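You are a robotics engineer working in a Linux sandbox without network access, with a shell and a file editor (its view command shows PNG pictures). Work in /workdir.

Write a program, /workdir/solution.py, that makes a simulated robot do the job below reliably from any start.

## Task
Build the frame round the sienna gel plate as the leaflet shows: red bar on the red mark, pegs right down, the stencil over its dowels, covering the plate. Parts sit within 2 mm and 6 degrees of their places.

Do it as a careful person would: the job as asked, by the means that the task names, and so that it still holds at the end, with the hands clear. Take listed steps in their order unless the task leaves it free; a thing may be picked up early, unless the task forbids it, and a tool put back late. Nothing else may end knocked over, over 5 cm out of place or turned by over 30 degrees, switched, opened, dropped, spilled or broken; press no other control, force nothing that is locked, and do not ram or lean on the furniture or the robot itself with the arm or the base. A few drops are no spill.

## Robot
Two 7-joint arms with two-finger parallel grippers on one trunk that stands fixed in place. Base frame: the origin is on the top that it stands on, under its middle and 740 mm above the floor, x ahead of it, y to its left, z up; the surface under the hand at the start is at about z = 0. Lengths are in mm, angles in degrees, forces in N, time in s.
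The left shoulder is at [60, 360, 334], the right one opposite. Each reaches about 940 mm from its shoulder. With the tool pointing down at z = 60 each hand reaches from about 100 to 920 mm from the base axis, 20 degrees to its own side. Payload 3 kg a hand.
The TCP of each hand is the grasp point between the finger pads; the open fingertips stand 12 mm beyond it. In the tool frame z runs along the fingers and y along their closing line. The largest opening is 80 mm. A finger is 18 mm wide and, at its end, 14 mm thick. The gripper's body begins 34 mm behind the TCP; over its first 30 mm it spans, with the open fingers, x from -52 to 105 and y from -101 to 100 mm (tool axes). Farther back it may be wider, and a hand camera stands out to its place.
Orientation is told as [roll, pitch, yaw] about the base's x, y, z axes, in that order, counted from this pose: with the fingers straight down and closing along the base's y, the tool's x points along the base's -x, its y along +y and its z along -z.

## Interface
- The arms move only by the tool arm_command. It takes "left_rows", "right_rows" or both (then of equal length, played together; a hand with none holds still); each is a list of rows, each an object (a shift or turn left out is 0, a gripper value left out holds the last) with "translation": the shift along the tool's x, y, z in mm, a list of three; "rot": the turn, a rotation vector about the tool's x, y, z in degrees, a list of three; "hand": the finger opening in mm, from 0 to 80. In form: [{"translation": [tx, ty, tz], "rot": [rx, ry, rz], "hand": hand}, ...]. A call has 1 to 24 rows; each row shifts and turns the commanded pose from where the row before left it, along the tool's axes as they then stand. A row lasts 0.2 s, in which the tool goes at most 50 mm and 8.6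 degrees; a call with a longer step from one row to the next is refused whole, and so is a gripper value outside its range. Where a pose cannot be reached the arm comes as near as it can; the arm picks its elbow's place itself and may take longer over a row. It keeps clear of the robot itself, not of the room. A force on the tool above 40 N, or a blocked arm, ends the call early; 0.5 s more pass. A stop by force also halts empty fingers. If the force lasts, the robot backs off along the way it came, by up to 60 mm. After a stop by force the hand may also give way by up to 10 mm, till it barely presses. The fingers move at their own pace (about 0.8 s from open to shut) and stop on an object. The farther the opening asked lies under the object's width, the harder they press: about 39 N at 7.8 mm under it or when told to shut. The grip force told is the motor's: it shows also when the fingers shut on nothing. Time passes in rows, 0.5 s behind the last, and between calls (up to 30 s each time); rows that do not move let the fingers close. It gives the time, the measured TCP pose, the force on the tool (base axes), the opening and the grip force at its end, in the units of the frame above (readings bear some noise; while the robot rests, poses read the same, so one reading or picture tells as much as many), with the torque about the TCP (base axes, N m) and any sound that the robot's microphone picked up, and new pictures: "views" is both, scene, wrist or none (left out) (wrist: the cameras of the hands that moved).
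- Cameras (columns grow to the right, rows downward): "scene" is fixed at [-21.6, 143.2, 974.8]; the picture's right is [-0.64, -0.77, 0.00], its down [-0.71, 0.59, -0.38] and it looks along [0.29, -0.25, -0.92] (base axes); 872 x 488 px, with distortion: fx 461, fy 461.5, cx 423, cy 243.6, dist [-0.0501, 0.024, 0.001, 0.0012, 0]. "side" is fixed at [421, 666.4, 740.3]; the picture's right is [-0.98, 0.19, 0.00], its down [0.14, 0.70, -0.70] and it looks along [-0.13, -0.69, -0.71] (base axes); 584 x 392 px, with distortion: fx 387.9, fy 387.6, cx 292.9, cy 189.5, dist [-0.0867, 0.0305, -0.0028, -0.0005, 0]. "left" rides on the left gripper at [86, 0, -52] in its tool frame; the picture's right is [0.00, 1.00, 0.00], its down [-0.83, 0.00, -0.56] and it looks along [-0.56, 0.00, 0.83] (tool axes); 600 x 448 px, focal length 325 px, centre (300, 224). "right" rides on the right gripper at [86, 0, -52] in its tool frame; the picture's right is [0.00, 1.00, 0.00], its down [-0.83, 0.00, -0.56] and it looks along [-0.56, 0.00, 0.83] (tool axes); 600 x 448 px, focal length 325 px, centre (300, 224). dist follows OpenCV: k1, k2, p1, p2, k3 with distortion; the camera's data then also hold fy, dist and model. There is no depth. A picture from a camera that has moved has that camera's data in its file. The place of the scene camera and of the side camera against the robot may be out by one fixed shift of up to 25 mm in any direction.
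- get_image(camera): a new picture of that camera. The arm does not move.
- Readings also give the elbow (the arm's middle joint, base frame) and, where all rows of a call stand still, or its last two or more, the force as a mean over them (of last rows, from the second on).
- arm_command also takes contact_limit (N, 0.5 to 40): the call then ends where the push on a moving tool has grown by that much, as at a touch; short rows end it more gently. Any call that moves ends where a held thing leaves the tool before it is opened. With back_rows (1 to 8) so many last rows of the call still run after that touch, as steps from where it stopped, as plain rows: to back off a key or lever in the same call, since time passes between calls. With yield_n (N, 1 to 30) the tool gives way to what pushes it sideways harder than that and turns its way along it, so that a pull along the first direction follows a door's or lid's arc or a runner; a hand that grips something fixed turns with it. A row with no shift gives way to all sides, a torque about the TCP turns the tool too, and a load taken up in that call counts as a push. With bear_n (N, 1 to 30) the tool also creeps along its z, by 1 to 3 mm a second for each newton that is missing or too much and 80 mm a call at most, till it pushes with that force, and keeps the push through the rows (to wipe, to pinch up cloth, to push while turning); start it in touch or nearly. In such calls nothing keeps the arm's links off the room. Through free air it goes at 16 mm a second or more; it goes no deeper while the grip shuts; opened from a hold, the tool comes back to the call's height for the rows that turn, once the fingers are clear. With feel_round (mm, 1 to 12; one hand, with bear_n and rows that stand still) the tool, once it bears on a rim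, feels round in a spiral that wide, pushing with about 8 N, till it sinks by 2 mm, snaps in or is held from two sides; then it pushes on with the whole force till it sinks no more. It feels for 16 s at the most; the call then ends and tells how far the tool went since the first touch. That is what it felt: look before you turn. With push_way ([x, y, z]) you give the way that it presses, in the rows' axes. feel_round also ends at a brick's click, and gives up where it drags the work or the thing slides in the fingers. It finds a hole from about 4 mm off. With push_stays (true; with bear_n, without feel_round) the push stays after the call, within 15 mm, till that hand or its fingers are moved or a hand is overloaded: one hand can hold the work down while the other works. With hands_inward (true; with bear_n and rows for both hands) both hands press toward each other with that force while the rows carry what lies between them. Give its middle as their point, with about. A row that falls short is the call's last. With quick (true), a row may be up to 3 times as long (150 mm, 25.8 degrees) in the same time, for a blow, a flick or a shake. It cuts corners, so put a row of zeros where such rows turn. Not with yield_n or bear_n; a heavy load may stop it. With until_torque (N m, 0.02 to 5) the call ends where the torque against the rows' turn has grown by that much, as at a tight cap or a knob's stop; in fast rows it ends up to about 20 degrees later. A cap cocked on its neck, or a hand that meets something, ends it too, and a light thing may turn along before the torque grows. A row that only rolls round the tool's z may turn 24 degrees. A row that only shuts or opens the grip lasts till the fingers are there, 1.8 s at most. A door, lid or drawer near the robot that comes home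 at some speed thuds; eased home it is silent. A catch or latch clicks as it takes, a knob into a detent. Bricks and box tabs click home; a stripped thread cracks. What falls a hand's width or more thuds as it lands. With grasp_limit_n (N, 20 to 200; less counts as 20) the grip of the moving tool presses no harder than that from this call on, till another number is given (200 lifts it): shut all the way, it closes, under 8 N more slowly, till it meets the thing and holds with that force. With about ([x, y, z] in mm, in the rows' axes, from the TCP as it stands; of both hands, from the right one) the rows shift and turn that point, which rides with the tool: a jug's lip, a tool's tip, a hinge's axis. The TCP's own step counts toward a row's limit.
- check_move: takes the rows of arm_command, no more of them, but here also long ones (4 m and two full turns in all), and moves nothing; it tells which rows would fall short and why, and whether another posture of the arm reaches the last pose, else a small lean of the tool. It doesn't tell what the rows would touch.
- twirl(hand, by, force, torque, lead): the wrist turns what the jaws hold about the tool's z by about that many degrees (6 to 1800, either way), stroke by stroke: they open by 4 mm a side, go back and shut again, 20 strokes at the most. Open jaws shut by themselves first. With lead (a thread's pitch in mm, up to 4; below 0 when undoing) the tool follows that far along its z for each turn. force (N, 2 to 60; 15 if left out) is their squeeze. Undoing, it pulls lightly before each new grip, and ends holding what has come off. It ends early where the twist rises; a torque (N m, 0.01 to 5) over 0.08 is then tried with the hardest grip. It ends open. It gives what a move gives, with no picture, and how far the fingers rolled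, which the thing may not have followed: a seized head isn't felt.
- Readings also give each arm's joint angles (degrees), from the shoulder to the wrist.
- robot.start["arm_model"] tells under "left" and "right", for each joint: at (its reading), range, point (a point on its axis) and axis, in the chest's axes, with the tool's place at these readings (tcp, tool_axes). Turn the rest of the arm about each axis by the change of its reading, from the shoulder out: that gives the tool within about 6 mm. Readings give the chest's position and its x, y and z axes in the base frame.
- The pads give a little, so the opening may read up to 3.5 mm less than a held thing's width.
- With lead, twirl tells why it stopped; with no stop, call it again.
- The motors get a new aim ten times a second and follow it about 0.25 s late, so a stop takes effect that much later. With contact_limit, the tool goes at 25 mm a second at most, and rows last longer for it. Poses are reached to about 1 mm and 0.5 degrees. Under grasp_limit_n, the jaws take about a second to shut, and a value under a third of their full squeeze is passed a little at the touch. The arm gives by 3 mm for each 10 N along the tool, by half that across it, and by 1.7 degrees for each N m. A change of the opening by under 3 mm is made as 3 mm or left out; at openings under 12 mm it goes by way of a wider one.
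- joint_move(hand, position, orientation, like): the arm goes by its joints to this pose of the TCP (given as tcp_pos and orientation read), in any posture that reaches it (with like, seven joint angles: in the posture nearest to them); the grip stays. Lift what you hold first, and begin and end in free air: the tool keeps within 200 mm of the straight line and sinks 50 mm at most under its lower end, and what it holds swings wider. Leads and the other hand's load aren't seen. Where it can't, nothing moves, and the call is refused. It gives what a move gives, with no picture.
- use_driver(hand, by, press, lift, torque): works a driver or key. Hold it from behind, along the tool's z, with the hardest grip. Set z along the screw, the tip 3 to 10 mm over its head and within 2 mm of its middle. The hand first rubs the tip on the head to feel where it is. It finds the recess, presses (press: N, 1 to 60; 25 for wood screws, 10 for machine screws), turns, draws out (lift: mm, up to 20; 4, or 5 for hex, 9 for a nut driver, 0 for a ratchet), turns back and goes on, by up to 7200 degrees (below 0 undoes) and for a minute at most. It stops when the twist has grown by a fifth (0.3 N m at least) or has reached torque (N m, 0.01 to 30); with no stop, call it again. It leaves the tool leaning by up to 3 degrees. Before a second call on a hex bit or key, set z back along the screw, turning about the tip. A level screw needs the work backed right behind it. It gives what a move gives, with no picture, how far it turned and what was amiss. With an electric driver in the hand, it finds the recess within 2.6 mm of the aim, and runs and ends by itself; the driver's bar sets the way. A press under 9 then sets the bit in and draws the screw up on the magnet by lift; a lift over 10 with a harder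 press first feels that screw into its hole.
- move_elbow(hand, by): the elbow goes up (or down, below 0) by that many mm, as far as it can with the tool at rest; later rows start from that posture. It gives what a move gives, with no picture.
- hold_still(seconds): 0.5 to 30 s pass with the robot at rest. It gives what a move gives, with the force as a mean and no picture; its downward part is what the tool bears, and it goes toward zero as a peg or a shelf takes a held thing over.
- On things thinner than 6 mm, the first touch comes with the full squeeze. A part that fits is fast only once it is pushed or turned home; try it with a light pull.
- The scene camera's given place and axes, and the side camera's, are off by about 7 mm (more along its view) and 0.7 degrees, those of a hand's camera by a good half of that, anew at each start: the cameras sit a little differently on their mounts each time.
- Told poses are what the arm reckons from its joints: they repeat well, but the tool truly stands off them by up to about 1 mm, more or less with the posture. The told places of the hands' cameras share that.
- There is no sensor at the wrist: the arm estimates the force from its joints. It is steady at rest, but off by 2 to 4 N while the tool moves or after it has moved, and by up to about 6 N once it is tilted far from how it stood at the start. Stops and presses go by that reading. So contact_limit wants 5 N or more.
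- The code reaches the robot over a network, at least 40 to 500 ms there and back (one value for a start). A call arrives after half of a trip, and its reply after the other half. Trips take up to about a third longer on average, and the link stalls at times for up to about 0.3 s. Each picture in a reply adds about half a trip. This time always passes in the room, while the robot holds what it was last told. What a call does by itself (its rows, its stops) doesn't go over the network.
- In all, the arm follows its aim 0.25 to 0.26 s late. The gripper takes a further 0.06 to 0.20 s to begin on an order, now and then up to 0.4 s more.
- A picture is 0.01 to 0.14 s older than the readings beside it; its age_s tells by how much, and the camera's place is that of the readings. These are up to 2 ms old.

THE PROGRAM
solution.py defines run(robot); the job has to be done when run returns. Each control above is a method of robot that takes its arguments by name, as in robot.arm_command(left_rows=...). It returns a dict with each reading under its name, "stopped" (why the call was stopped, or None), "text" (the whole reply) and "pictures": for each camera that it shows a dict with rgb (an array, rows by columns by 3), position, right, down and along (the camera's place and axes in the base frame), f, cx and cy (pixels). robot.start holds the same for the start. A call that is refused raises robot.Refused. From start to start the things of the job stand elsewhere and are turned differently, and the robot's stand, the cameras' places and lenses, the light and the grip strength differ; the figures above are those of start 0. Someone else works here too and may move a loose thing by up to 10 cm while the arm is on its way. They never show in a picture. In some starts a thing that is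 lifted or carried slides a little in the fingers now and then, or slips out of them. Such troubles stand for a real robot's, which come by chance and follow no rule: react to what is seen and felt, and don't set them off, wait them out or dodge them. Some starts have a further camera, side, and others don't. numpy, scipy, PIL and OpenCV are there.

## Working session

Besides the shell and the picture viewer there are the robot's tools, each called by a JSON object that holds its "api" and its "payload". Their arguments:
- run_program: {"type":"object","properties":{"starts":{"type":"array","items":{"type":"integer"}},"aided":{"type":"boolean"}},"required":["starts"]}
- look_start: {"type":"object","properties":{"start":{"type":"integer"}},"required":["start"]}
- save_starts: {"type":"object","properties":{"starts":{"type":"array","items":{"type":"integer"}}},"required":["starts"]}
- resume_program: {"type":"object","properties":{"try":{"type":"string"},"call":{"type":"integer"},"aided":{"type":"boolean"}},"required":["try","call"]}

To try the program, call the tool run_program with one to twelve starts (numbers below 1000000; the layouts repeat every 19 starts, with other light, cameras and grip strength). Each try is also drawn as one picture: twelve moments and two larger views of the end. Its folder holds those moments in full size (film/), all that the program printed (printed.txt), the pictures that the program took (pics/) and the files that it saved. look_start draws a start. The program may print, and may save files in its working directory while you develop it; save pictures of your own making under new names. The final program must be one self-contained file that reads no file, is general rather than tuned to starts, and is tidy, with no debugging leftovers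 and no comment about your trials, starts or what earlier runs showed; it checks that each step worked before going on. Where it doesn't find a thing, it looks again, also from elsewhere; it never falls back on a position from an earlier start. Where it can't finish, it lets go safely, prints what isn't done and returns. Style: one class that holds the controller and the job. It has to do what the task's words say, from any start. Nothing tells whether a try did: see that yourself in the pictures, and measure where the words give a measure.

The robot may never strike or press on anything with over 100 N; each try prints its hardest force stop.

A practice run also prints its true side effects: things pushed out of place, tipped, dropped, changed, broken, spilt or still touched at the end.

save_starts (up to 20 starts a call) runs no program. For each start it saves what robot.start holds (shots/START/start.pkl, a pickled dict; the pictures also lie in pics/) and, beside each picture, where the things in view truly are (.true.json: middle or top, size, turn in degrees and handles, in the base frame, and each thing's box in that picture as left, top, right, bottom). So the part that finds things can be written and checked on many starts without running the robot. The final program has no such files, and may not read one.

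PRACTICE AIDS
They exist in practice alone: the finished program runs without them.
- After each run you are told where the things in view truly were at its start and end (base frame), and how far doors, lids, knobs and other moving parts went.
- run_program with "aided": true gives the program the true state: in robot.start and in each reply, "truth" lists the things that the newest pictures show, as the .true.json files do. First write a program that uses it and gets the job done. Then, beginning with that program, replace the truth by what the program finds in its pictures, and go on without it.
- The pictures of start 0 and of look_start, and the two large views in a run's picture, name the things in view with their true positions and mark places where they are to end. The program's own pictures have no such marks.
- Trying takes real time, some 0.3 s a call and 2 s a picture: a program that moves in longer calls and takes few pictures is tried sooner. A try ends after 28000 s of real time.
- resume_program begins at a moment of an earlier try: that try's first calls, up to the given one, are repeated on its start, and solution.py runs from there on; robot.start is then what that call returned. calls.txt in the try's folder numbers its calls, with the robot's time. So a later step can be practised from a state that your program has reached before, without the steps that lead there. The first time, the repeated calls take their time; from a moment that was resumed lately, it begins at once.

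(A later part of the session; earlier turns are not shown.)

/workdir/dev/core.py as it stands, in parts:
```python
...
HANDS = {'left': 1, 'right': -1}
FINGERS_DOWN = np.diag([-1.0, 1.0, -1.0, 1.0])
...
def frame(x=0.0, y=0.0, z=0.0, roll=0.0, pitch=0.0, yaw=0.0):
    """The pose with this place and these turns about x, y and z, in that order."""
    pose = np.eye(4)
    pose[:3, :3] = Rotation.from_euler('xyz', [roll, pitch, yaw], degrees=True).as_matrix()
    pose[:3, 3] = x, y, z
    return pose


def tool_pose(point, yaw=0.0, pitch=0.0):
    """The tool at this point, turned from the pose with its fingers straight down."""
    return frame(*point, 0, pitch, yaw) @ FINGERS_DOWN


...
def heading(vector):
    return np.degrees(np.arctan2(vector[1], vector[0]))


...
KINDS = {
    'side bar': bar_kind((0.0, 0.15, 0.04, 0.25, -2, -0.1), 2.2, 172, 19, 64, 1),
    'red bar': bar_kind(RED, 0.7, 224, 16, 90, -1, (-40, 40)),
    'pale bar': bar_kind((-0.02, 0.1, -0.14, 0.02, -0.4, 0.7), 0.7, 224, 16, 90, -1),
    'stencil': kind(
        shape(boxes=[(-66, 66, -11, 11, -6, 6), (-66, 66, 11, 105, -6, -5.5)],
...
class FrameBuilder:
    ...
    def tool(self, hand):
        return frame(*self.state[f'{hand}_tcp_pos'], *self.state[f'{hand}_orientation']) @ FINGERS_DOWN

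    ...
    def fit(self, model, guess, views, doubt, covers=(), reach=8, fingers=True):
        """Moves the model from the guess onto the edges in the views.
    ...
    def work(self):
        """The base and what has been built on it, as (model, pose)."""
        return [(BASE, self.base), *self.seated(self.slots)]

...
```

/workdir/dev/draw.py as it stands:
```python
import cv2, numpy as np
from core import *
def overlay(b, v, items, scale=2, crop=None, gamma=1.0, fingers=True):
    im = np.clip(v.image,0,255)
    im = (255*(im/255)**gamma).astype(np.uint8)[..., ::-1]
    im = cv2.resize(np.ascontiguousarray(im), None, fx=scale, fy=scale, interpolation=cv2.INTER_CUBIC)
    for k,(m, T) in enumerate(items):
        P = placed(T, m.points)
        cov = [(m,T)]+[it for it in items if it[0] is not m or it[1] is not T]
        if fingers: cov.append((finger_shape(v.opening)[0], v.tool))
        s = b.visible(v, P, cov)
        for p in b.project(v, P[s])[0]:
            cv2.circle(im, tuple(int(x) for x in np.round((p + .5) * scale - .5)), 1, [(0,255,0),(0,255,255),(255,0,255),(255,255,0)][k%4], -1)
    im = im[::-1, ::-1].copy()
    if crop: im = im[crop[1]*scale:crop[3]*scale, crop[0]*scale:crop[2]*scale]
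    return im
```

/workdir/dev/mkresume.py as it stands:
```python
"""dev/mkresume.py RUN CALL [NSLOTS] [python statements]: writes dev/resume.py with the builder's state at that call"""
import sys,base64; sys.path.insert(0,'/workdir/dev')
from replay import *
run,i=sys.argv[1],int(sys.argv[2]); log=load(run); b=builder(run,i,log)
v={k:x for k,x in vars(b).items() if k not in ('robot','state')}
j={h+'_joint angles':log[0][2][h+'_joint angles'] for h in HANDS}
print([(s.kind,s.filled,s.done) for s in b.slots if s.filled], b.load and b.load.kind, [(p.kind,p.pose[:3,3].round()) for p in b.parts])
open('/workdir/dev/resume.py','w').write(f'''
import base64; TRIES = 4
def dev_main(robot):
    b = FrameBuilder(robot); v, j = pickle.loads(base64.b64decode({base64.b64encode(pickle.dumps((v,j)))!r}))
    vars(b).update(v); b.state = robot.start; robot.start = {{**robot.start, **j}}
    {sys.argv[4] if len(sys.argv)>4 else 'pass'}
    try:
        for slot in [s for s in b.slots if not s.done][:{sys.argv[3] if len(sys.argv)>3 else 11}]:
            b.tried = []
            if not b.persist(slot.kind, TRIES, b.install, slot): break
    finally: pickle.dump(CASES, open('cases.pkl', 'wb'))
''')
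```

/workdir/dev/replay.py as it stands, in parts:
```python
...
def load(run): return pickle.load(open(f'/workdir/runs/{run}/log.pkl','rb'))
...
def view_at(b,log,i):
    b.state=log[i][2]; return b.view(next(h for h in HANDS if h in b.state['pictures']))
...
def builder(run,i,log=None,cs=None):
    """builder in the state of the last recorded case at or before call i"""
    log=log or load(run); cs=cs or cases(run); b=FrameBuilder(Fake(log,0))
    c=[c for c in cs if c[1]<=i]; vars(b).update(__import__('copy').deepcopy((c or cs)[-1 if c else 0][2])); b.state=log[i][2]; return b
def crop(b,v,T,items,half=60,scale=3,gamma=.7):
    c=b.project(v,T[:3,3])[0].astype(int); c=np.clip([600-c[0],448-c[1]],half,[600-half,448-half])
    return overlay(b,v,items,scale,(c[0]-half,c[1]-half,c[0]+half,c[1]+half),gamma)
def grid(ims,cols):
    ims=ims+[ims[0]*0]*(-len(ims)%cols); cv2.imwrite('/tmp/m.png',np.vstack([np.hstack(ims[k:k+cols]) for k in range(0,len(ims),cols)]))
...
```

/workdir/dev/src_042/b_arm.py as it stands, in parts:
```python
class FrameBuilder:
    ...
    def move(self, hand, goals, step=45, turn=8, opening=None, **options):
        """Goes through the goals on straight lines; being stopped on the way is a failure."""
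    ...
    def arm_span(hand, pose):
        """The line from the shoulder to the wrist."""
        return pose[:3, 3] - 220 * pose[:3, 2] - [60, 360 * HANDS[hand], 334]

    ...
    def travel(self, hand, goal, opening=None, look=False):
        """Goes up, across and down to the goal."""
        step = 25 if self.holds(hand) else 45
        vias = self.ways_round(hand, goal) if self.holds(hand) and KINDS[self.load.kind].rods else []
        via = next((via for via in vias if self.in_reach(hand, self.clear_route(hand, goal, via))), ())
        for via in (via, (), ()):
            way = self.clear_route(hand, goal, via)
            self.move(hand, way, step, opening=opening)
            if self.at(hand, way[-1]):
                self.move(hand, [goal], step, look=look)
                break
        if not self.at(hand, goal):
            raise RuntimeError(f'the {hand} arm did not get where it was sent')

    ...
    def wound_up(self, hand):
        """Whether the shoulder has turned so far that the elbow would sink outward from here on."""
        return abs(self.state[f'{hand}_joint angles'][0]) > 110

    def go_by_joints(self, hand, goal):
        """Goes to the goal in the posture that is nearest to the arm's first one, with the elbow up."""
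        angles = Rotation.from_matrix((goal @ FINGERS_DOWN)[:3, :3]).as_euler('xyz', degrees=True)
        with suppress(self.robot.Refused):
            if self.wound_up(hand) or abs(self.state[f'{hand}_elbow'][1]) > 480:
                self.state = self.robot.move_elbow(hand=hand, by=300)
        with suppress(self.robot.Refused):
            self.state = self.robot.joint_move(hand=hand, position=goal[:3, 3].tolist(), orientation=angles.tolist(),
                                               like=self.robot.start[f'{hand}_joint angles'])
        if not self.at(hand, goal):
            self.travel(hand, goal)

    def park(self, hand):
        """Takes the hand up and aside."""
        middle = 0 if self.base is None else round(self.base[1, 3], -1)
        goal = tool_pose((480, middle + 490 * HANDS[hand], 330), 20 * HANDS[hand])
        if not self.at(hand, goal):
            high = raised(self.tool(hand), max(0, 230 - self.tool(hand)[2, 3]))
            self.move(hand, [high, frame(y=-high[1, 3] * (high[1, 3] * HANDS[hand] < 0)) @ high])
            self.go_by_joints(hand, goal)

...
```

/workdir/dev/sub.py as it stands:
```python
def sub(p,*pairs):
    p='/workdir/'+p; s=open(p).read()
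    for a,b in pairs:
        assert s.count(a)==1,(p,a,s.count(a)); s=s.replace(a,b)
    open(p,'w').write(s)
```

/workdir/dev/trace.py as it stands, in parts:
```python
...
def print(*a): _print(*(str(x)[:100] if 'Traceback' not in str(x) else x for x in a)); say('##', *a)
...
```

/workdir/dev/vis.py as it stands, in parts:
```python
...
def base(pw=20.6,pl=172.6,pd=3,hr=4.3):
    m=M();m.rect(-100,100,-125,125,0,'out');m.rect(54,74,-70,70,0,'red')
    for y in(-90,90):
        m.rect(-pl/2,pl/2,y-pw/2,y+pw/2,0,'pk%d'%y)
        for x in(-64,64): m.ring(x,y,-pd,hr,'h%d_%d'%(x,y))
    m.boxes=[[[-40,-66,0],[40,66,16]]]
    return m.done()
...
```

```bash
cd /workdir && python - <<'E'
import sys; sys.path.insert(0,'dev')
from sub import sub
sub('src/b_arm.py',
('''        """Goes up, across and down to the goal."""
''','''        """Goes up, across and down to the goal. Where that leans far over it goes in stages, minding the elbow."""
'''),
('''            self.move(hand, way, step, opening=opening)
''','''            for stage in [[pose] for pose in way] if goal[2, 2] > -0.8 else [way]:
                self.move(hand, stage, step, opening=opening)
                if self.near_wall(hand):
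                    self.lift_elbow(hand)
'''),
('''    def go_by_joints(self, hand, goal):
        """Goes to the goal in the posture that is nearest to the arm's first one, with the elbow up."""
        angles = Rotation.from_matrix((goal @ FINGERS_DOWN)[:3, :3]).as_euler('xyz', degrees=True)
        with suppress(self.robot.Refused):
            if self.wound_up(hand) or abs(self.state[f'{hand}_elbow'][1]) > 480:
                self.state = self.robot.move_elbow(hand=hand, by=300)
        with suppress(self.robot.Refused):
            self.state = self.robot.joint_move(hand=hand, position=goal[:3, 3].tolist(), orientation=angles.tolist(),
                                               like=self.robot.start[f'{hand}_joint angles'])
''','''    def middle(self):
        """The y of the work's middle, roughly."""
        return 0 if self.base is None else round(self.base[1, 3], -1)

    def near_wall(self, hand):
        """Whether the elbow has swung out toward the wall on the right of the work."""
        return self.state[f'{hand}_elbow'][1] < self.middle() - 420

    def lift_elbow(self, hand):
        with suppress(self.robot.Refused):
            self.state = self.robot.move_elbow(hand=hand, by=300)

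    def go_by_joints(self, hand, goal):
        """Goes to the goal in a plain posture, with the elbow up."""
        angles = Rotation.from_matrix((goal @ FINGERS_DOWN)[:3, :3]).as_euler('xyz', degrees=True)
        posture = [float(heading(self.arm_span(hand, goal))), -15, 0, 135, 0, 60, 0]
        if self.wound_up(hand) or self.near_wall(hand) or abs(self.state[f'{hand}_elbow'][1]) > 480:
            self.lift_elbow(hand)
        with suppress(self.robot.Refused):
            self.state = self.robot.joint_move(hand=hand, position=goal[:3, 3].tolist(), orientation=angles.tolist(),
                                               like=posture)
'''),
('''        middle = 0 if self.base is None else round(self.base[1, 3], -1)
        goal = tool_pose((480, middle + 490 * HANDS[hand], 330), 20 * HANDS[hand])
''','''        goal = tool_pose((480, self.middle() + 490 * HANDS[hand], 330), 20 * HANDS[hand])
'''))
E
python dev/build.py dev dev/trace.py; python dev/mkresume.py 042_start56 413 1 | cut -c1-600; python dev/build.py dev dev/trace.py dev/resume.py; grep -v note_parts runs/042_start51/trace.txt | sed -n '/plan: peg/,/plan: peg (245.4 -217/p' | cut -c1-190
```

```text
1499 lines
[('side bar', True, np.True_), ('side bar', True, np.True_), ('red bar', True, np.True_), ('pale bar', True, np.True_), ('peg', True, np.True_), ('peg', True, np.True_), ('peg', True, np.True_), ('peg', True, np.True_), ('dowel', True, np.True_)] None [('stencil', array([440., 299.,  19.])), ('dowel', array([302., 206.,  18.]))]
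1510 lines
 117  248s plan: peg (245.3 -167.4 29.5|z -0.00 0.00 1.00|x-0) -> left cost 0.1 open 34 grip (245.3 -167.4 49.8|z 0.00 0.00 -1.00|x75) put (382.6 97.7 53.3|z -0.00 0.00 -1.00|x75)
 119  255s look_again: peg (244.6 -166.2 29.5|z 0.00 0.00 1.00|x-0) q0.79 ERR[-0.4 0.8 -0.5] t0/0
 122  260s look_again: peg (244.9 -165.6 29.4|z 0.00 0.00 1.00|x-0) q0.63 ERR[-0.1 1.4 -0.6] t0/0
 123  261s grasp: left w14.4 f28 held (0.8 0.0 20.3|z -0.00 0.00 -1.00|x75)
 124  263s ways_round: [443.4 -143.0] [443.3 97.0]
 129  272s fit_load: peg held (-3.2 0.3 22.4|z 0.19 -0.00 -0.98|x75) w14.7 ERR[-0.5 -1.1 -0.9] t11/8 !!
 131  275s fit_load: peg held (-3.2 0.3 22.4|z 0.19 -0.01 -0.98|x75) w14.7 ERR[-0.9 -1.4 -1.2] t0/4 !!
 141  288s push_down: short 21.2 off [0.5 -1.2 21.5] !!
 156  323s push_down: short 9.3 off [0.3 -1.6 10.2] !!
## [stop] 157 stopped in row 3 (left hand): it sank and bears again, or is held from two sides; the commanded pose is now th
 167  352s push_down: short 6.1 off [0.1 0.0 6.2] !!
 172  362s measure: peg err mean [-0.1 -1.7 10.3] max 10.7 base [319.4 8.0 23.6] ERR[0.5 1.9 -7.7] t3/10 !! !!
## [stop] 183 stopped in row 4 (left hand): the force on the tool passed its limit at 41 N (the readings are from after the 
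 194  395s push_down: short 0.8 off [0.6 0.3 0.8]
 198  403s measure: peg err mean [-0.2 -1.1 -0.2] max 1.2 base [319.6 7.4 23.8] ERR[-0.4 -0.5 -1.0] t2/2
 199  403s plan: peg (245.4 -217.2 29.5|z -0.00 0.00 1.00|x0) -> left cost 0.0 open 34 grip (245.4 -217.2 49.8|z 0.00 0.00 -1.00|x60) put (255.5 -82.5 53.5|z -0.00 0.00 -1.00|x60)
 235  458s plan: peg (245.3 -267.7 29.5|z -0.00 0.00 1.00|x-0) -> left cost 2.0 open 34 grip (245.3 -267.7 49.8|z 0.00 0.00 -1.00|x75) put (255.4 96.8 53.3|z -0.00 0.00 -1.00|x75)
 237  465s look_again: peg (244.4 -266.3 29.5|z 0.00 -0.00 1.00|x-0) q0.77 ERR[-0.6 0.7 -0.5] t0/0
 240  470s look_again: peg (245.0 -265.7 29.4|z 0.00 0.00 1.00|x-0) q0.66 ERR[0.0 1.3 -0.6] t0/0
 241  471s grasp: left w14.4 f28 held (1.0 0.0 20.4|z -0.00 -0.00 -1.00|x75)
 242  472s ways_round: [204.3 95.9]
 246  479s fit_load: peg held (1.0 0.3 20.3|z -0.00 -0.01 -1.00|x75) w14.4 ERR[0.4 2.0 0.4] t0/1 !!
 264  503s push_down: short 0.5 off [0.2 0.5 0.5]
 269  514s measure: peg err mean [-0.1 -1.2 0.1] max 1.4 base [319.1 7.1 24.0] ERR[0.0 -0.7 -0.5] t2/3
 270  514s plan: peg (245.4 -317.2 29.5|z -0.00 -0.00 1.00|x0) -> left cost 0.3 open 34 grip (245.4 -317.2 49.8|z 0.00 0.00 -1.00|x60) put (383.1 -82.9 53.7|z -0.00 -0.00 -1.00|x60)
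 272  520s look_again: peg (244.4 -316.6 29.5|z 0.00 0.00 1.00|x0) q0.78 ERR[-0.6 0.4 -0.5] t0/0
 275  525s look_again: peg (244.8 -316.4 29.4|z 0.00 0.00 1.00|x0) q0.68 ERR[-0.2 0.6 -0.6] t0/0
 276  527s grasp: left w14.7 f28 held (0.4 0.0 20.9|z -0.01 -0.01 -1.00|x60)
 277  528s ways_round: [383.1 -143.3]
 281  534s fit_load: peg held (0.4 0.2 20.9|z -0.01 -0.01 -1.00|x60) w14.7 ERR[-0.5 0.9 0.2] t0/1
 301  560s push_down: short -0.7 off [0.3 0.2 -0.7]
 306  571s measure: peg err mean [0.3 -0.1 -0.5] max 0.6 base [319.5 6.8 23.8] ERR[-0.3 -0.3 -1.3] t0/0
 309  575s plan: dowel (147.9 140.3 18.0|z -0.00 -0.00 1.00|x0) -> right cost 0.1 open 30 grip (147.9 140.3 31.5|z 0.00 0.00 -1.00|x-75) put (383.5 -33.2 55.3|z -0.00 -0.00 -1.00|x-75)
 311  582s look_again: dowel (148.4 141.0 18.0|z -0.00 0.00 1.00|x-0) q0.52 ERR[0.4 0.0 0.0] t0/0
 314  588s look_again: dowel (147.9 141.3 18.0|z 0.00 0.00 1.00|x-0) q0.76 ERR[-0.1 0.3 -0.0] t0/0
 315  589s grasp: right w11.2 f28 held (-0.4 0.0 13.5|z -0.00 0.00 -1.00|x-75)
 316  590s ways_round: [444.7 156.3] [444.6 -33.7]
 321  599s fit_load: dowel held (-0.1 0.0 13.5|z -0.01 -0.01 -1.00|x-75) w11.2 ERR[-0.5 0.3 0.2] t1/1
 339  623s push_down: short -2.0 off [-0.0 0.3 -1.9]
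 344  634s measure: dowel err mean [-0.2 -0.5 0.2] max 0.8 base [320.2 7.0 24.2] ERR[0.1 -0.4 0.4] t1/1
 345  634s plan: dowel (198.0 257.2 18.0|z 0.00 -0.00 1.00|x-0) -> right cost 0.1 open 30 grip (198.0 257.2 31.5|z 0.00 0.00 -1.00|x-60) put (384.2 47.1 55.7|z 0.00 -0.00 -1.00|x-60)
 347  640s look_again: dowel (198.3 257.9 18.0|z -0.00 -0.00 1.00|x-0) q0.73 ERR[0.3 -0.1 0.0] t0/0
 350  645s look_again: dowel (198.1 258.2 17.9|z -0.00 -0.00 1.00|x-0) q0.74 ERR[0.1 0.2 -0.1] t0/0
 351  646s grasp: right w10.9 f28 held (0.1 0.0 14.4|z -0.00 0.00 -1.00|x-60)
 352  648s ways_round: [445.0 157.3] [445.2 47.3]
 356  655s fit_load: dowel held (0.3 -0.0 14.4|z -0.01 0.00 -1.00|x-60) w10.9 ERR[0.2 -0.2 -0.4] t0/0
 374  679s push_down: short -2.4 off [-0.4 0.1 -2.4]
 379  689s measure: dowel err mean [-0.2 -0.8 1.3] max 1.4 base [319.8 6.7 24.5] ERR[-0.5 0.1 0.7] t1/0
 391  708s push_down: short -0.3 off [0.4 -0.3 -0.3]
 395  716s measure: dowel err mean [-0.1 -0.4 0.4] max 1.0 base [319.6 7.0 23.7] ERR[-0.5 0.6 -0.9] t2/0
 396  716s plan: stencil (444.6 265.9 18.7|z 0.00 0.00 1.00|x40) -> left cost 0.6 open 40 grip (444.6 265.9 28.2|z -0.00 -0.00 -1.00|x40) put (383.6 7.0 56.0|z -0.00 -0.00 -1.00|x90)
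 399  725s look_again: stencil (444.6 266.6 18.6|z -0.00 0.00 1.00|x40) q0.92 ERR[-0.4 -0.3 -0.5] t0/0
 402  732s look_again: stencil (444.6 266.8 18.8|z -0.00 0.00 1.00|x40) q0.86 ERR[-0.4 -0.1 -0.2] t0/0
 403  733s grasp: left w21.4 f28 held (-0.0 0.0 9.2|z 0.00 0.00 -1.00|x0)
 407  740s fit_load: stencil held (0.0 0.1 9.0|z -0.00 0.00 -1.00|x0) w21.4 ERR[-0.4 -0.1 -0.3] t0/0
 424  764s push_down: short 0.2 off [-0.0 -0.5 0.2]
 429  773s measure: stencil err mean [-0.8 0.3 0.1] max 0.8 base [319.6 7.2 23.9] ERR[-0.6 -0.7 -0.4] t0/0
## The frame is built.
elbow y -368 j4 168 joint_moves 9 !!
## cpu 32 s
```

{"api": "resume_program", "payload": {"try": "runs/042_start56", "call": 413, "aided": true}}

```text
start 56: the program ran to its end; ended at 873 s after 64 calls; force stops 0; side effects: none; picture: runs/043_start56/film.png
truly, at the start (base frame, mm): dark side bar middle [385.0, 183.0, 22.0], turned -88.0 degrees; dark side bar middle [385.0, -167.0, 22.0], turned -92.0 degrees; pale front bar middle [385.0, -227.0, 20.0], turned 1.0 degrees; red back bar middle [431.0, -327.0, 20.0], turned 7.0 degrees; yellow peg middle [245.0, -167.0, 30.0], turned -90.0 degrees; yellow peg middle [245.0, -217.0, 30.0], turned -90.0 degrees; yellow peg middle [245.0, -267.0, 30.0], turned -90.0 degrees; yellow peg middle [245.0, -317.0, 30.0], turned -90.0 degrees; register dowel middle [254.0, 163.0, 30.0], turned 104.0 degrees; register dowel middle [185.0, 268.0, 6.0], turned -89.0 degrees; framed pebble stencil middle [393.0, 297.0, 19.0], turned -89.0 degrees; frame leaflet middle [620.0, 8.0, 133.0], turned -90.0 degrees; spotted cloth middle [332.0, 521.0, 15.0], its own corners [[468.0, 591.0, 1.0], [253.0, 601.0, 1.0], [205.0, 443.0, 1.0], [448.0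, 453.0, 2.0]], 38% lying open
truly, at the end (base frame, mm): dark side bar middle [319.0, 98.0, 31.0], turned -90.0 degrees; dark side bar middle [320.0, -82.0, 31.0], turned -90.0 degrees; pale front bar middle [256.0, 8.0, 32.0], turned 90.0 degrees; red back bar middle [383.0, 8.0, 32.0], turned 90.0 degrees; yellow peg middle [383.0, 98.0, 34.0], turned -90.0 degrees; yellow peg middle [256.0, -82.0, 34.0], turned -90.0 degrees; yellow peg middle [256.0, 98.0, 34.0], turned -90.0 degrees; yellow peg middle [384.0, -82.0, 34.0], turned -87.0 degrees; register dowel middle [383.0, -32.0, 42.0], turned 103.0 degrees; register dowel middle [383.0, 48.0, 42.0], turned 169.0 degrees; framed pebble stencil middle [393.0, 297.0, 19.0], turned -89.0 degrees; gel plate base middle [320.0, 8.0, 26.0], turned -90.0 degrees; frame project board middle [355.0, 8.0, 16.0], turned -90.0 degrees; frame leaflet middle [620.0, 8.0, 133.0], turned -90.0 degrees; teal t-shirt middle [329.0, -496.0, 32.0], its own corners (two of the hem, then the upper outer ends) [[242.0, -503.0, 2.0], [314.0, -491.0, 1.0], [374.0, -594.0, 1.0], [270.0, -420.0, 1.0]], the middle of its top edge [416.0, -519.0, 2.0], 21% lying open
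cpu 1 s
```

```bash
cd /workdir && cat > dev/elb.py <<'E'
import pickle, numpy as np, sys
log=pickle.load(open('/workdir/runs/'+sys.argv[1]+'/log.pkl','rb')); h=sys.argv[2]
for i in range(int(sys.argv[3]),min(len(log),int(sys.argv[4]))):
    n,k,r=log[i]
    if h+'_elbow' in r and (h+'_rows' in k or k.get('hand')==h):
        print(i,n[:9], np.round(r[h+'_tcp_pos']).astype(int), np.round(r[h+'_orientation']).astype(int), 'el',np.round(r[h+'_elbow']).astype(int), np.round(r[h+'_joint angles']).astype(int), r['time_s'], (r['stopped'] or '')[33:70])
E
python dev/elb.py 043_start56 right 6 45; grep -v note_parts runs/043_start56/trace.txt | cut -c1-170
```

```text
6 arm_comma [314 206  27] [   0    0 -179] el [ 301 -190  475] [ 24  53  44 106 -53  44 -83] 782.1 
7 arm_comma [314 207  26] [   0    0 -179] el [ 303 -191  473] [ 24  54  45 105 -54  45 -83] 784.4 
8 arm_comma [314 207  46] [   0    0 -179] el [ 300 -197  484] [ 22  52  46 106 -52  46 -84] 785.9 
10 arm_comma [314 206  78] [   0    0 -179] el [ 294 -206  502] [ 20  49  49 108 -49  48 -85] 787.3 
11 arm_comma [361 186  86] [  0  -7 169] el [ 313 -234  498] [ 13  50  51 106 -41  49 -86] 788.6 
12 arm_comma [407 164  93] [  0 -15 157] el [ 331 -264  489] [  6  52  52 105 -33  49 -85] 789.9 
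13 arm_comma [449 145 101] [  0 -22 147] el [ 346 -296  478] [ -1  55  55 103 -29  48 -84] 791.0 
14 arm_comma [450 140 100] [  0 -22 145] el [ 346 -300  479] [ -2  54  55 104 -28  48 -84] 791.9 
15 arm_comma [447  89 108] [  0 -30 133] el [ 344 -362  495] [-15  52  60 118 -22  38 -81] 793.1 
16 arm_comma [442  39 115] [  0 -38 122] el [ 334 -425  499] [-29  52  64 129 -18  28 -80] 794.5 
17 move_elbo [443  39 116] [  0 -38 122] el [ 227 -254  594] [  28   23   12  126   54   42 -129] 797.1 
18 arm_comma [439 -13 122] [  0 -45 110] el [ 213 -283  612] [  20   17   13  135   71   42 -138] 798.4 
19 arm_comma [439 -12 122] [  0 -45 110] el [ 214 -283  612] [  20   17   13  134   71   42 -138] 799.9 
32 arm_comma [439 -12 122] [  0 -45 110] el [ 214 -283  612] [  20   17   13  134   71   43 -138] 819.5 
33 arm_comma [ 453 -201  241] [  0   0 110] el [  60 -344  660] [ 12 -14  11 149   4  45 -91] 822.6 
34 arm_comma [ 453 -200  240] [  0   0 110] el [  60 -344  660] [ 12 -14  11 148   4  45 -91] 823.7 
35 joint_mov [ 480 -480  330] [  0   0 -20] el [  38 -348  660] [-19 -19   3 139   1  60   3] 827.0 
   1  773s plan: dowel (302.0 206.0 18.4|z -1.00 -0.02 0.00|x-179) -> right cost 0.6 open 30 grip (313.0 206.2 26.2|z 0.00 0.00 -1.00|x1) put (439.5 -12.5 122.7|z -0.24 0
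   3  777s look_again: dowel (303.5 206.6 18.4|z -1.00 -0.01 -0.00|x1) q0.65 ERR[0.5 0.6 0.4] t90/90
   6  782s look_again: dowel (303.1 206.5 18.3|z -1.00 -0.02 -0.00|x1) q0.71 ERR[0.1 0.5 0.3] t90/90
   7  784s grasp: right w10.6 f39 held (-11.4 0.0 8.5|z -1.00 0.00 0.00|x-0)
   8  786s ways_round: [449.7 144.4]
  19  800s fit_load: dowel held (-11.4 -0.1 8.4|z -1.00 0.00 -0.00|x180) w10.6 ERR[0.7 -0.2 0.2] t45/45
  28  813s fit: hand_over dowel q0.58 [-1.2 -0.2 -0.1 -0.2 -0.0 -0.1]
  31  818s grasp: left w11.0 f39 held (0.3 0.0 16.3|z 0.00 0.00 -1.00|x0)
  37  831s ways_round: [444.6 47.2]
  41  837s fit_load: dowel held (0.6 -0.0 15.8|z -0.00 0.00 -1.00|x90) w11.0 ERR[-1.8 -0.9 -1.1] t0/0 !!
  41  837s fit: track_base base q0.68 [-2.4 -0.7 -0.1 -0.1 -0.1 0.2]
  58  862s push_down: short -0.5 off [0.1 0.5 -0.4]
  63  873s measure: dowel err mean [0.1 0.5 -0.2] max 0.6 base [318.1 7.2 23.3] ERR[-0.8 -0.3 -0.9] t1/0
## cpu 1 s
```

```bash
cd /workdir; cat > dev/rod.py <<'E'
import pickle, numpy as np, sys
log=pickle.load(open('/workdir/runs/'+sys.argv[1]+'/log.pkl','rb')); h=sys.argv[2]; nm=sys.argv[5] if len(sys.argv)>5 else 'peg'
for i in range(int(sys.argv[3]),min(len(log),int(sys.argv[4]))):
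    n,k,r=log[i]
    if h+'_tcp_pos' in r:
        p=np.array(r[h+'_tcp_pos']); T=[t for t in r.get('truth',[]) if nm in t['name']]
        t=min(T,key=lambda t:np.linalg.norm(t['centre']-p),default=None)
        print(i, p, np.round(r[h+'_orientation']).astype(int), np.round(r.get(h+'_mean force',r[h+'_force'])).astype(int), r[h+'_grip_width'], t and (t['centre'],t['tilt']), 'feel' if 'feel_round' in k else '', 'pic' if r.get('pictures') else '')
E
python dev/rod.py 042_start51 left 128 171; echo; python dev/rod.py 042_start54 left 148 162; cat dev/replay.py | head -50
```

```text
128 [382.7  96.4  92.5] [   0    0 -105] [-1  0  0] 14.7 ([383.0, 94.0, 71.0], 8)  
129 [382.   97.1  83.5] [   0    0 -105] [0 0 2] 14.7 ([382.0, 95.0, 62.0], 8)  pic
130 [381.4  97.4  90. ] [   0    0 -105] [ 0 -1  1] 14.7 ([382.0, 95.0, 69.0], 8)  
131 [382.6  97.6  86.4] [   0   11 -105] [-1 -1  1] 14.7 ([384.0, 100.0, 65.0], 4)  pic
132 [382.   98.2  86.2] [  -1   11 -105] [-1 -2  1] 14.7 ([383.0, 100.0, 65.0], 4)  
133 [381.9  97.4  81.8] [  -1   11 -105] [ 0 -1  2] 14.7 ([383.0, 100.0, 61.0], 4)  
134 [382.1  97.1  82.2] [  -1   11 -105] [ 1 -1  1] 14.7 ([383.0, 99.0, 61.0], 4)  
135 [381.9  97.2  80. ] [  -1   11 -105] [ 0 -1  2] 14.7 ([383.0, 99.0, 59.0], 4)  
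136 [382.1  97.1  78.5] [  -1   11 -105] [-1 -1  2] 14.7 ([383.0, 99.0, 57.0], 4)  
137 [382.4  96.7  78.4] [  -1   11 -105] [-1  0  7] 14.7 ([384.0, 99.0, 57.0], 4)  
138 [382.9  97.   78. ] [   0   11 -105] [-2 -1 11] 14.7 ([384.0, 99.0, 57.0], 4)  
139 [383.1  96.6  77.8] [   0   11 -105] [-2 -2 16] 14.7 ([384.0, 99.0, 57.0], 5)  
140 [383.4  96.   77.6] [   0   11 -105] [-2 -3 20] 14.7 ([384.0, 99.0, 57.0], 6)  
141 [382.6  96.5  77.9] [   0   11 -105] [ 0 -4  8] 14.7 ([384.0, 99.0, 57.0], 6)  
142 [383.1  94.7  74.9] [   0   11 -103] [-1 -1  9] 14.7 ([384.0, 98.0, 57.0], 12) feel 
143 [382.7  94.8  74.9] [   0   11 -104] [-1 -2  4] 14.7 ([384.0, 98.0, 57.0], 12)  
144 [382.7  94.8  74.9] [   0   11 -104] [-1 -2  4] 14.7 ([384.0, 98.0, 57.0], 12)  
145 [382.8  94.9  74.9] [   0   11 -104] [-1 -2  9] 14.7 ([384.0, 98.0, 57.0], 12)  
146 [383.   94.5  74.7] [   0   11 -104] [-2 -1 14] 14.7 ([384.0, 98.0, 57.0], 12)  
147 [382.8  92.9  73.8] [   0   11 -104] [-2 -3 19] 14.7 ([384.0, 97.0, 56.0], 15)  
148 [383.   92.4  73.3] [   0   11 -104] [-3 -6 22] 14.7 ([384.0, 97.0, 56.0], 17)  
149 [383.   92.3  72.6] [   0   11 -104] [-3 -6 22] 14.7 ([384.0, 97.0, 56.0], 18)  
150 [383.4  92.6  72.3] [   0   10 -104] [-3 -8 26] 15.0 ([384.0, 97.0, 56.0], 18)  
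151 [383.3  93.9  67.9] [   0   10 -104] [-2 -8 21] 15.0 ([384.0, 96.0, 56.0], 20)  
152 [382.9  92.8  66.2] [   0   10 -104] [-3 -9 22] 15.0 ([384.0, 96.0, 56.0], 23)  
153 [382.8  92.7  66.2] [   0   11 -104] [-1 -8 24] 15.0 ([384.0, 96.0, 56.0], 23)  
154 [383.1  92.5  66. ] [   0   11 -104] [-3 -9 30] 15.0 ([384.0, 96.0, 55.0], 23)  
155 [383.2  92.2  65.7] [   0   11 -104] [ -2 -10  34] 15.0 ([384.0, 95.0, 55.0], 24)  
156 [383.   93.2  66.6] [   0   10 -104] [  1 -12  14] 15.0 ([384.0, 96.0, 56.0], 22)  
157 [381.6  95.3  63.4] [  -1   14 -103] [-1 -2 10] 14.7 ([382.0, 96.0, 52.0], 12) feel 
158 [381.3  95.3  65.4] [  -1   14 -103] [ 0 -1  0] 14.7 ([382.0, 96.0, 54.0], 12)  
159 [381.4  95.3  65.4] [  -1   14 -103] [ 0 -1  0] 14.7 ([382.0, 96.0, 54.0], 12)  
160 [381.5  95.4  63.5] [  -1   14 -103] [-1  0  1] 14.7 ([382.0, 96.0, 52.0], 12)  
161 [382.4  94.5  63.4] [  -1   14 -103] [-2  1  7] 14.7 ([383.0, 95.0, 52.0], 12)  
162 [382.5  94.4  63.4] [  -1   14 -103] [-3  2 12] 14.7 ([383.0, 95.0, 52.0], 12)  
163 [382.7  94.4  63.2] [  -1   14 -103] [-3  3 17] 14.7 ([383.0, 95.0, 52.0], 12)  
164 [382.9  94.2  63.1] [  -1   13 -103] [-4  5 23] 14.7 ([383.0, 95.0, 52.0], 12)  
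165 [383.3  94.3  62.8] [  -1   13 -103] [-5  3 28] 14.7 ([384.0, 95.0, 51.0], 11)  
166 [383.4  94.3  62.5] [   0   13 -103] [-2  4 30] 15.0 ([384.0, 95.0, 51.0], 11)  
167 [382.8  94.8  62.6] [  -1   13 -103] [ 1 -2 10] 14.7 ([383.0, 95.0, 51.0], 10)  
168 [382.4  95.2  62.7] [  -1   13 -103] [-1 -1  1] 25.9 ([383.0, 95.0, 51.0], 10)  
169 [381.   96.8  88.7] [  -1   13 -104] [-1 -1  0] 25.9 ([383.0, 95.0, 51.0], 10)  
170 [381.2  97.  124.4] [  -1   13 -104] [0 0 0] 80.0 ([383.0, 95.0, 51.0], 10)  pic

148 [ 245.6 -316.    71.8] [   0  -15 -120] [ 0 -2 -2] 14.4 ([245.0, -316.0, 49.0], 1)  
150 [426.  -53.4  92.8] [   0  -15 -120] [-3 -2  0] 14.4 ([424.0, -55.0, 70.0], 7)  
151 [385.2 -52.9  93.8] [   0  -15 -120] [ 0 -1  0] 14.4 ([384.0, -54.0, 71.0], 7)  
152 [384.4 -53.2  94.9] [   0  -15 -120] [ 1 -2  2] 14.4 ([383.0, -54.0, 72.0], 7)  
153 [384.4 -52.6  87.1] [   0  -15 -120] [ 2 -1  1] 14.4 ([383.0, -53.0, 64.0], 7)  pic
154 [383.7 -52.1 111.9] [   0  -15 -120] [0 0 0] 14.4 ([382.0, -53.0, 89.0], 7)  
156 [391.2  33.2  66.2] [  0 -15 -76] [-2  0  0] 14.4 ([391.0, 31.0, 43.0], 7)  
157 [390.1  33.4  66.1] [  0 -15 -76] [0 0 1] 14.4 ([389.0, 32.0, 43.0], 7)  
158 [390.1  33.6  52.2] [  0 -15 -75] [-2 -1  3] 14.4 ([390.0, 32.0, 30.0], 7)  
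159 [390.1  33.7  52.1] [  0 -15 -75] [-1 -1 -1] 22.4 ([389.0, 48.0, 19.0], 80)  
160 [390.4  34.2  81.2] [  0 -15 -75] [-1  0 -2] 22.4 ([389.0, 48.0, 19.0], 80)  
161 [390.6  33.4  80.9] [  0 -15 -75] [-1  1 -1] 30.4 ([389.0, 48.0, 19.0], 80)  
"""Replays a logged run through the current code up to a call, to get the builder's state."""
import sys,pickle; sys.path.insert(0,'/workdir/dev')
from core import *
from draw import overlay
np.set_printoptions(precision=2, suppress=True, linewidth=150)
class Stop(Exception): pass
class Fake:
    class Refused(Exception): pass
    def __init__(s,log,upto): s.log=log; s.start=log[0][2]; s.i=0; s.upto=upto
    def __getattr__(s,name):
        def call(**kw):
            if s.i>=s.upto: raise Stop()
            s.i+=1; assert s.log[s.i][0]==name,(s.i,name,s.log[s.i][0]); return s.log[s.i][2]
        return call
def load(run): return pickle.load(open(f'/workdir/runs/{run}/log.pkl','rb'))
def calibrated(log):
    f=Fake(log,10**6); b=FrameBuilder(f); b.find_base()
    for h in HANDS: b.calibrate(b.other(h))
    return b
def view_at(b,log,i):
    b.state=log[i][2]; return b.view(next(h for h in HANDS if h in b.state['pictures']))
def cases(run):
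    import pickle
    return pickle.load(open(f'/workdir/runs/{run}/cases.pkl','rb'))
def builder(run,i,log=None,cs=None):
    """builder in the state of the last recorded case at or before call i"""
    log=log or load(run); cs=cs or cases(run); b=FrameBuilder(Fake(log,0))
    c=[c for c in cs if c[1]<=i]; vars(b).update(__import__('copy').deepcopy((c or cs)[-1 if c else 0][2])); b.state=log[i][2]; return b
def crop(b,v,T,items,half=60,scale=3,gamma=.7):
    c=b.project(v,T[:3,3])[0].astype(int); c=np.clip([600-c[0],448-c[1]],half,[600-half,448-half])
    return overlay(b,v,items,scale,(c[0]-half,c[1]-half,c[0]+half,c[1]+half),gamma)
def grid(ims,cols):
    ims=ims+[ims[0]*0]*(-len(ims)%cols); cv2.imwrite('/tmp/m.png',np.vstack([np.hstack(ims[k:k+cols]) for k in range(0,len(ims),cols)]))
def true_pose(t):
    if 'dowel' in t['name'] and 45<t['tilt']<135: return frame(*t['centre'],pitch=90,yaw=t['yaw']+90)
    return frame(*t['centre'])
```

```bash
cd /workdir && python dev/rod.py 042_start54 right 284 320; echo;  python dev/rod.py 042_start54 left 355 365
```

```text
285 [223.7 -53.9 103.4] [ 0 40 12] [ 0 -1 -1] 14.4 ([224.0, -54.0, 81.0], 1)  
286 [257.5 -53.8 103.5] [ 0 40 15] [-1 -1  0] 14.4 ([258.0, -54.0, 81.0], 1)  
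287 [255.3 -52.6  94.6] [ 0 40 15] [ 0 -1  0] 14.4 ([256.0, -52.0, 72.0], 1)  
288 [255.5 -52.9  87.1] [ 0 40 15] [-1 -2  0] 14.4 ([256.0, -53.0, 64.0], 1)  pic
289 [255.5 -52.7  92.8] [ 0 40 15] [ 0 -2 -1] 14.4 ([256.0, -53.0, 70.0], 1)  
290 [257.3 -52.8  89.3] [-1 51 14] [ 0 -1 -1] 14.4 ([253.0, -54.0, 67.0], 11)  pic
291 [256.4 -52.1  87.1] [ 0 51 15] [ 0 -1  0] 14.4 ([252.0, -53.0, 65.0], 11)  
292 [256.5 -52.6  84.5] [ 0 51 15] [ 0 -1  0] 14.4 ([252.0, -54.0, 62.0], 11)  
293 [256.5 -52.6  84.5] [ 0 51 15] [ 0 -1  0] 14.4 ([252.0, -54.0, 62.0], 11)  
294 [256.1 -52.7  82.1] [ 0 51 15] [-1 -1  0] 14.4 ([252.0, -54.0, 60.0], 11)  
295 [257.2 -52.5  80.3] [ 0 51 15] [-1 -1  0] 14.4 ([253.0, -53.0, 58.0], 11)  
296 [257.3 -52.2  79.9] [ 0 51 15] [ 0 -1  8] 14.4 ([253.0, -53.0, 58.0], 11)  
297 [257.5 -52.   79.8] [ 0 51 15] [-1 -2 15] 14.4 ([253.0, -53.0, 57.0], 12)  
298 [258.3 -51.9  79.8] [ 0 51 15] [-1 -1 21] 14.4 ([254.0, -53.0, 57.0], 13)  
299 [256.1 -52.7  79.9] [ 0 51 15] [ 0 -1  0] 14.4 ([252.0, -54.0, 58.0], 12)  
300 [256.4 -50.9  76.2] [-1 51 14] [ 0 -1  7] 14.4 ([248.0, -53.0, 56.0], 31) feel 
301 [256.  -51.7  76.7] [-1 51 15] [ 0  0 -1] 14.4 ([248.0, -54.0, 56.0], 31)  
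302 [255.9 -51.7  76.7] [-1 51 15] [ 0  0 -1] 14.4 ([248.0, -54.0, 56.0], 31)  
303 [256.1 -51.6  76.6] [-1 51 15] [ 0 -1  6] 14.4 ([248.0, -54.0, 56.0], 31)  
304 [257.3 -51.3  75.4] [-1 51 15] [ 2  0 10] 14.4 ([249.0, -54.0, 56.0], 35)  
305 [258.2 -51.   74.5] [-1 51 15] [ 4  0 13] 14.4 ([249.0, -54.0, 55.0], 38)  
306 [258.9 -50.6  73.4] [-1 51 15] [ 7 -1 16] 14.4 ([249.0, -54.0, 55.0], 41)  
307 [259.3 -50.5  71.5] [-1 51 15] [ 9  0 18] 14.4 ([249.0, -54.0, 54.0], 46)  
308 [256.6 -51.3  67.2] [-1 51 15] [ 7  0 13] 14.4 ([245.0, -55.0, 52.0], 57)  
309 [254.1 -53.1  63. ] [-1 51 15] [ 0 -1  4] 14.4 ([242.0, -57.0, 49.0], 64)  
310 [255.2 -53.   61.4] [-1 51 15] [-1 -1  6] 14.4 ([243.0, -56.0, 48.0], 68)  
311 [255.4 -52.5  60.3] [-1 51 15] [ 0 -3  7] 14.4 ([243.0, -56.0, 48.0], 71)  
312 [256.2 -52.   57.8] [-1 51 15] [ 0 -2  8] 14.4 ([244.0, -56.0, 46.0], 78)  
313 [256.1 -51.9  57.8] [-1 51 15] [ 0 -3 15] 14.4 ([243.0, -56.0, 46.0], 78)  
314 [255.7 -52.1  57.8] [-1 51 15] [ 0 -1  4] 14.4 ([243.0, -56.0, 46.0], 78)  
315 [255.6 -52.2  57.7] [-1 51 15] [ 0 -1  1] 25.6 ([243.0, -56.0, 46.0], 77)  
316 [255.3 -52.3  88.1] [-1 51 15] [ 1  0 -2] 25.6 ([243.0, -56.0, 46.0], 77)  
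317 [255.3 -52.3 122.7] [-1 51 15] [-1 -1 -1] 79.6 ([243.0, -56.0, 46.0], 77)  pic
318 [ 377.7 -142.8  157.8] [ 0 34  0] [0 0 1] 79.6 ([383.0, -53.0, 34.0], 1)  
319 [ 376.7 -142.7  158.7] [ 0 34  0] [0 0 1] 79.6 ([383.0, -53.0, 34.0], 1)  pic

355 [223.8 -57.8  53.9] [ 0  0 14] [ 0  1 -1] 6.8 ([236.0, -55.0, 45.0], 70)  
356 [223.4 -58.1  73.3] [ 0  0 14] [-2 -1 -1] 6.8 ([235.0, -55.0, 65.0], 70)  
358 [434.9  13.4 124.7] [  0 -37 -90] [ 0 -1  0] 6.8 ([434.0, -2.0, 126.0], 33)  
359 [435.2  13.3 124.5] [  0 -37 -90] [0 0 0] 6.4 ([435.0, -2.0, 125.0], 33)  pic
360 [435.2  13.6 150.1] [  0 -37 -90] [ 0 -1 -1] 6.4 ([435.0, -2.0, 151.0], 33)  
362 [343.9  41.5  54. ] [  0   0 -90] [ 0 -2 -1] 6.4 ([344.0, 29.0, 46.0], 70)  
363 [345.9  41.1  40.1] [  0   0 -90] [0 0 0] 6.4 ([346.0, 29.0, 31.0], 70)  
364 [344.3  41.2  29.8] [  0   0 -90] [1 0 0] 6.4 ([344.0, 29.0, 21.0], 70)  
```

```bash
cd /workdir && cat dev/draw.py | head -30; cat > dev/t_rod.py <<'E'
from replay import *
ims=[]
for run,i in (('042_start54',288),('042_start54',153),('042_start54',359),('042_start51',129),('042_start54',197),('042_start54',242)):
    log=load(run); b=builder(run,i,log); v=view_at(b,log,i); m=KINDS[b.load.kind]; e=v.tool@b.load.pose
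    near = [(0, 0, 0), (0, 3, 0), (0, 6, 0), (4, 0, 0), (-4, 0, 0), (0, 1, 5), (0, 1, -5), (0, 1, 11), (0, 1, -11)]
    F=[b.fit(m, v.tool@frame(x,0,z,pitch=p)@b.load.pose,[v],(0.5,0.5,1.5,0.7,0.7,1),reach=6) for x,z,p in near]
    print(run,i,' '.join('%.2f'%f[1] for f in F))
    ims+= [crop(b,v,e,[],55,3),crop(b,v,e,[(m,e)],55,3)]
grid(ims,4)
E
cd dev && python t_rod.py
```

```text
import cv2, numpy as np
from core import *
def overlay(b, v, items, scale=2, crop=None, gamma=1.0, fingers=True):
    im = np.clip(v.image,0,255)
    im = (255*(im/255)**gamma).astype(np.uint8)[..., ::-1]
    im = cv2.resize(np.ascontiguousarray(im), None, fx=scale, fy=scale, interpolation=cv2.INTER_CUBIC)
    for k,(m, T) in enumerate(items):
        P = placed(T, m.points)
        cov = [(m,T)]+[it for it in items if it[0] is not m or it[1] is not T]
        if fingers: cov.append((finger_shape(v.opening)[0], v.tool))
        s = b.visible(v, P, cov)
        for p in b.project(v, P[s])[0]:
            cv2.circle(im, tuple(int(x) for x in np.round((p + .5) * scale - .5)), 1, [(0,255,0),(0,255,255),(255,0,255),(255,255,0)][k%4], -1)
    im = im[::-1, ::-1].copy()
    if crop: im = im[crop[1]*scale:crop[3]*scale, crop[0]*scale:crop[2]*scale]
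    return im
042_start54 288 0.00 0.00 0.00 0.00 0.00 0.00 0.00 0.23 0.58
042_start54 153 0.22 0.14 0.12 0.20 0.15 0.25 0.27 0.28 0.32
042_start54 359 0.00 0.00 0.14 0.08 0.00 0.00 0.00 0.00 0.00
042_start51 129 0.52 0.51 0.20 0.49 0.32 0.45 0.69 0.36 0.71
042_start54 197 0.61 0.31 0.34 0.30 0.32 0.54 0.49 0.38 0.30
042_start54 242 0.74 0.44 0.30 0.37 0.35 0.62 0.52 0.49 0.37
```

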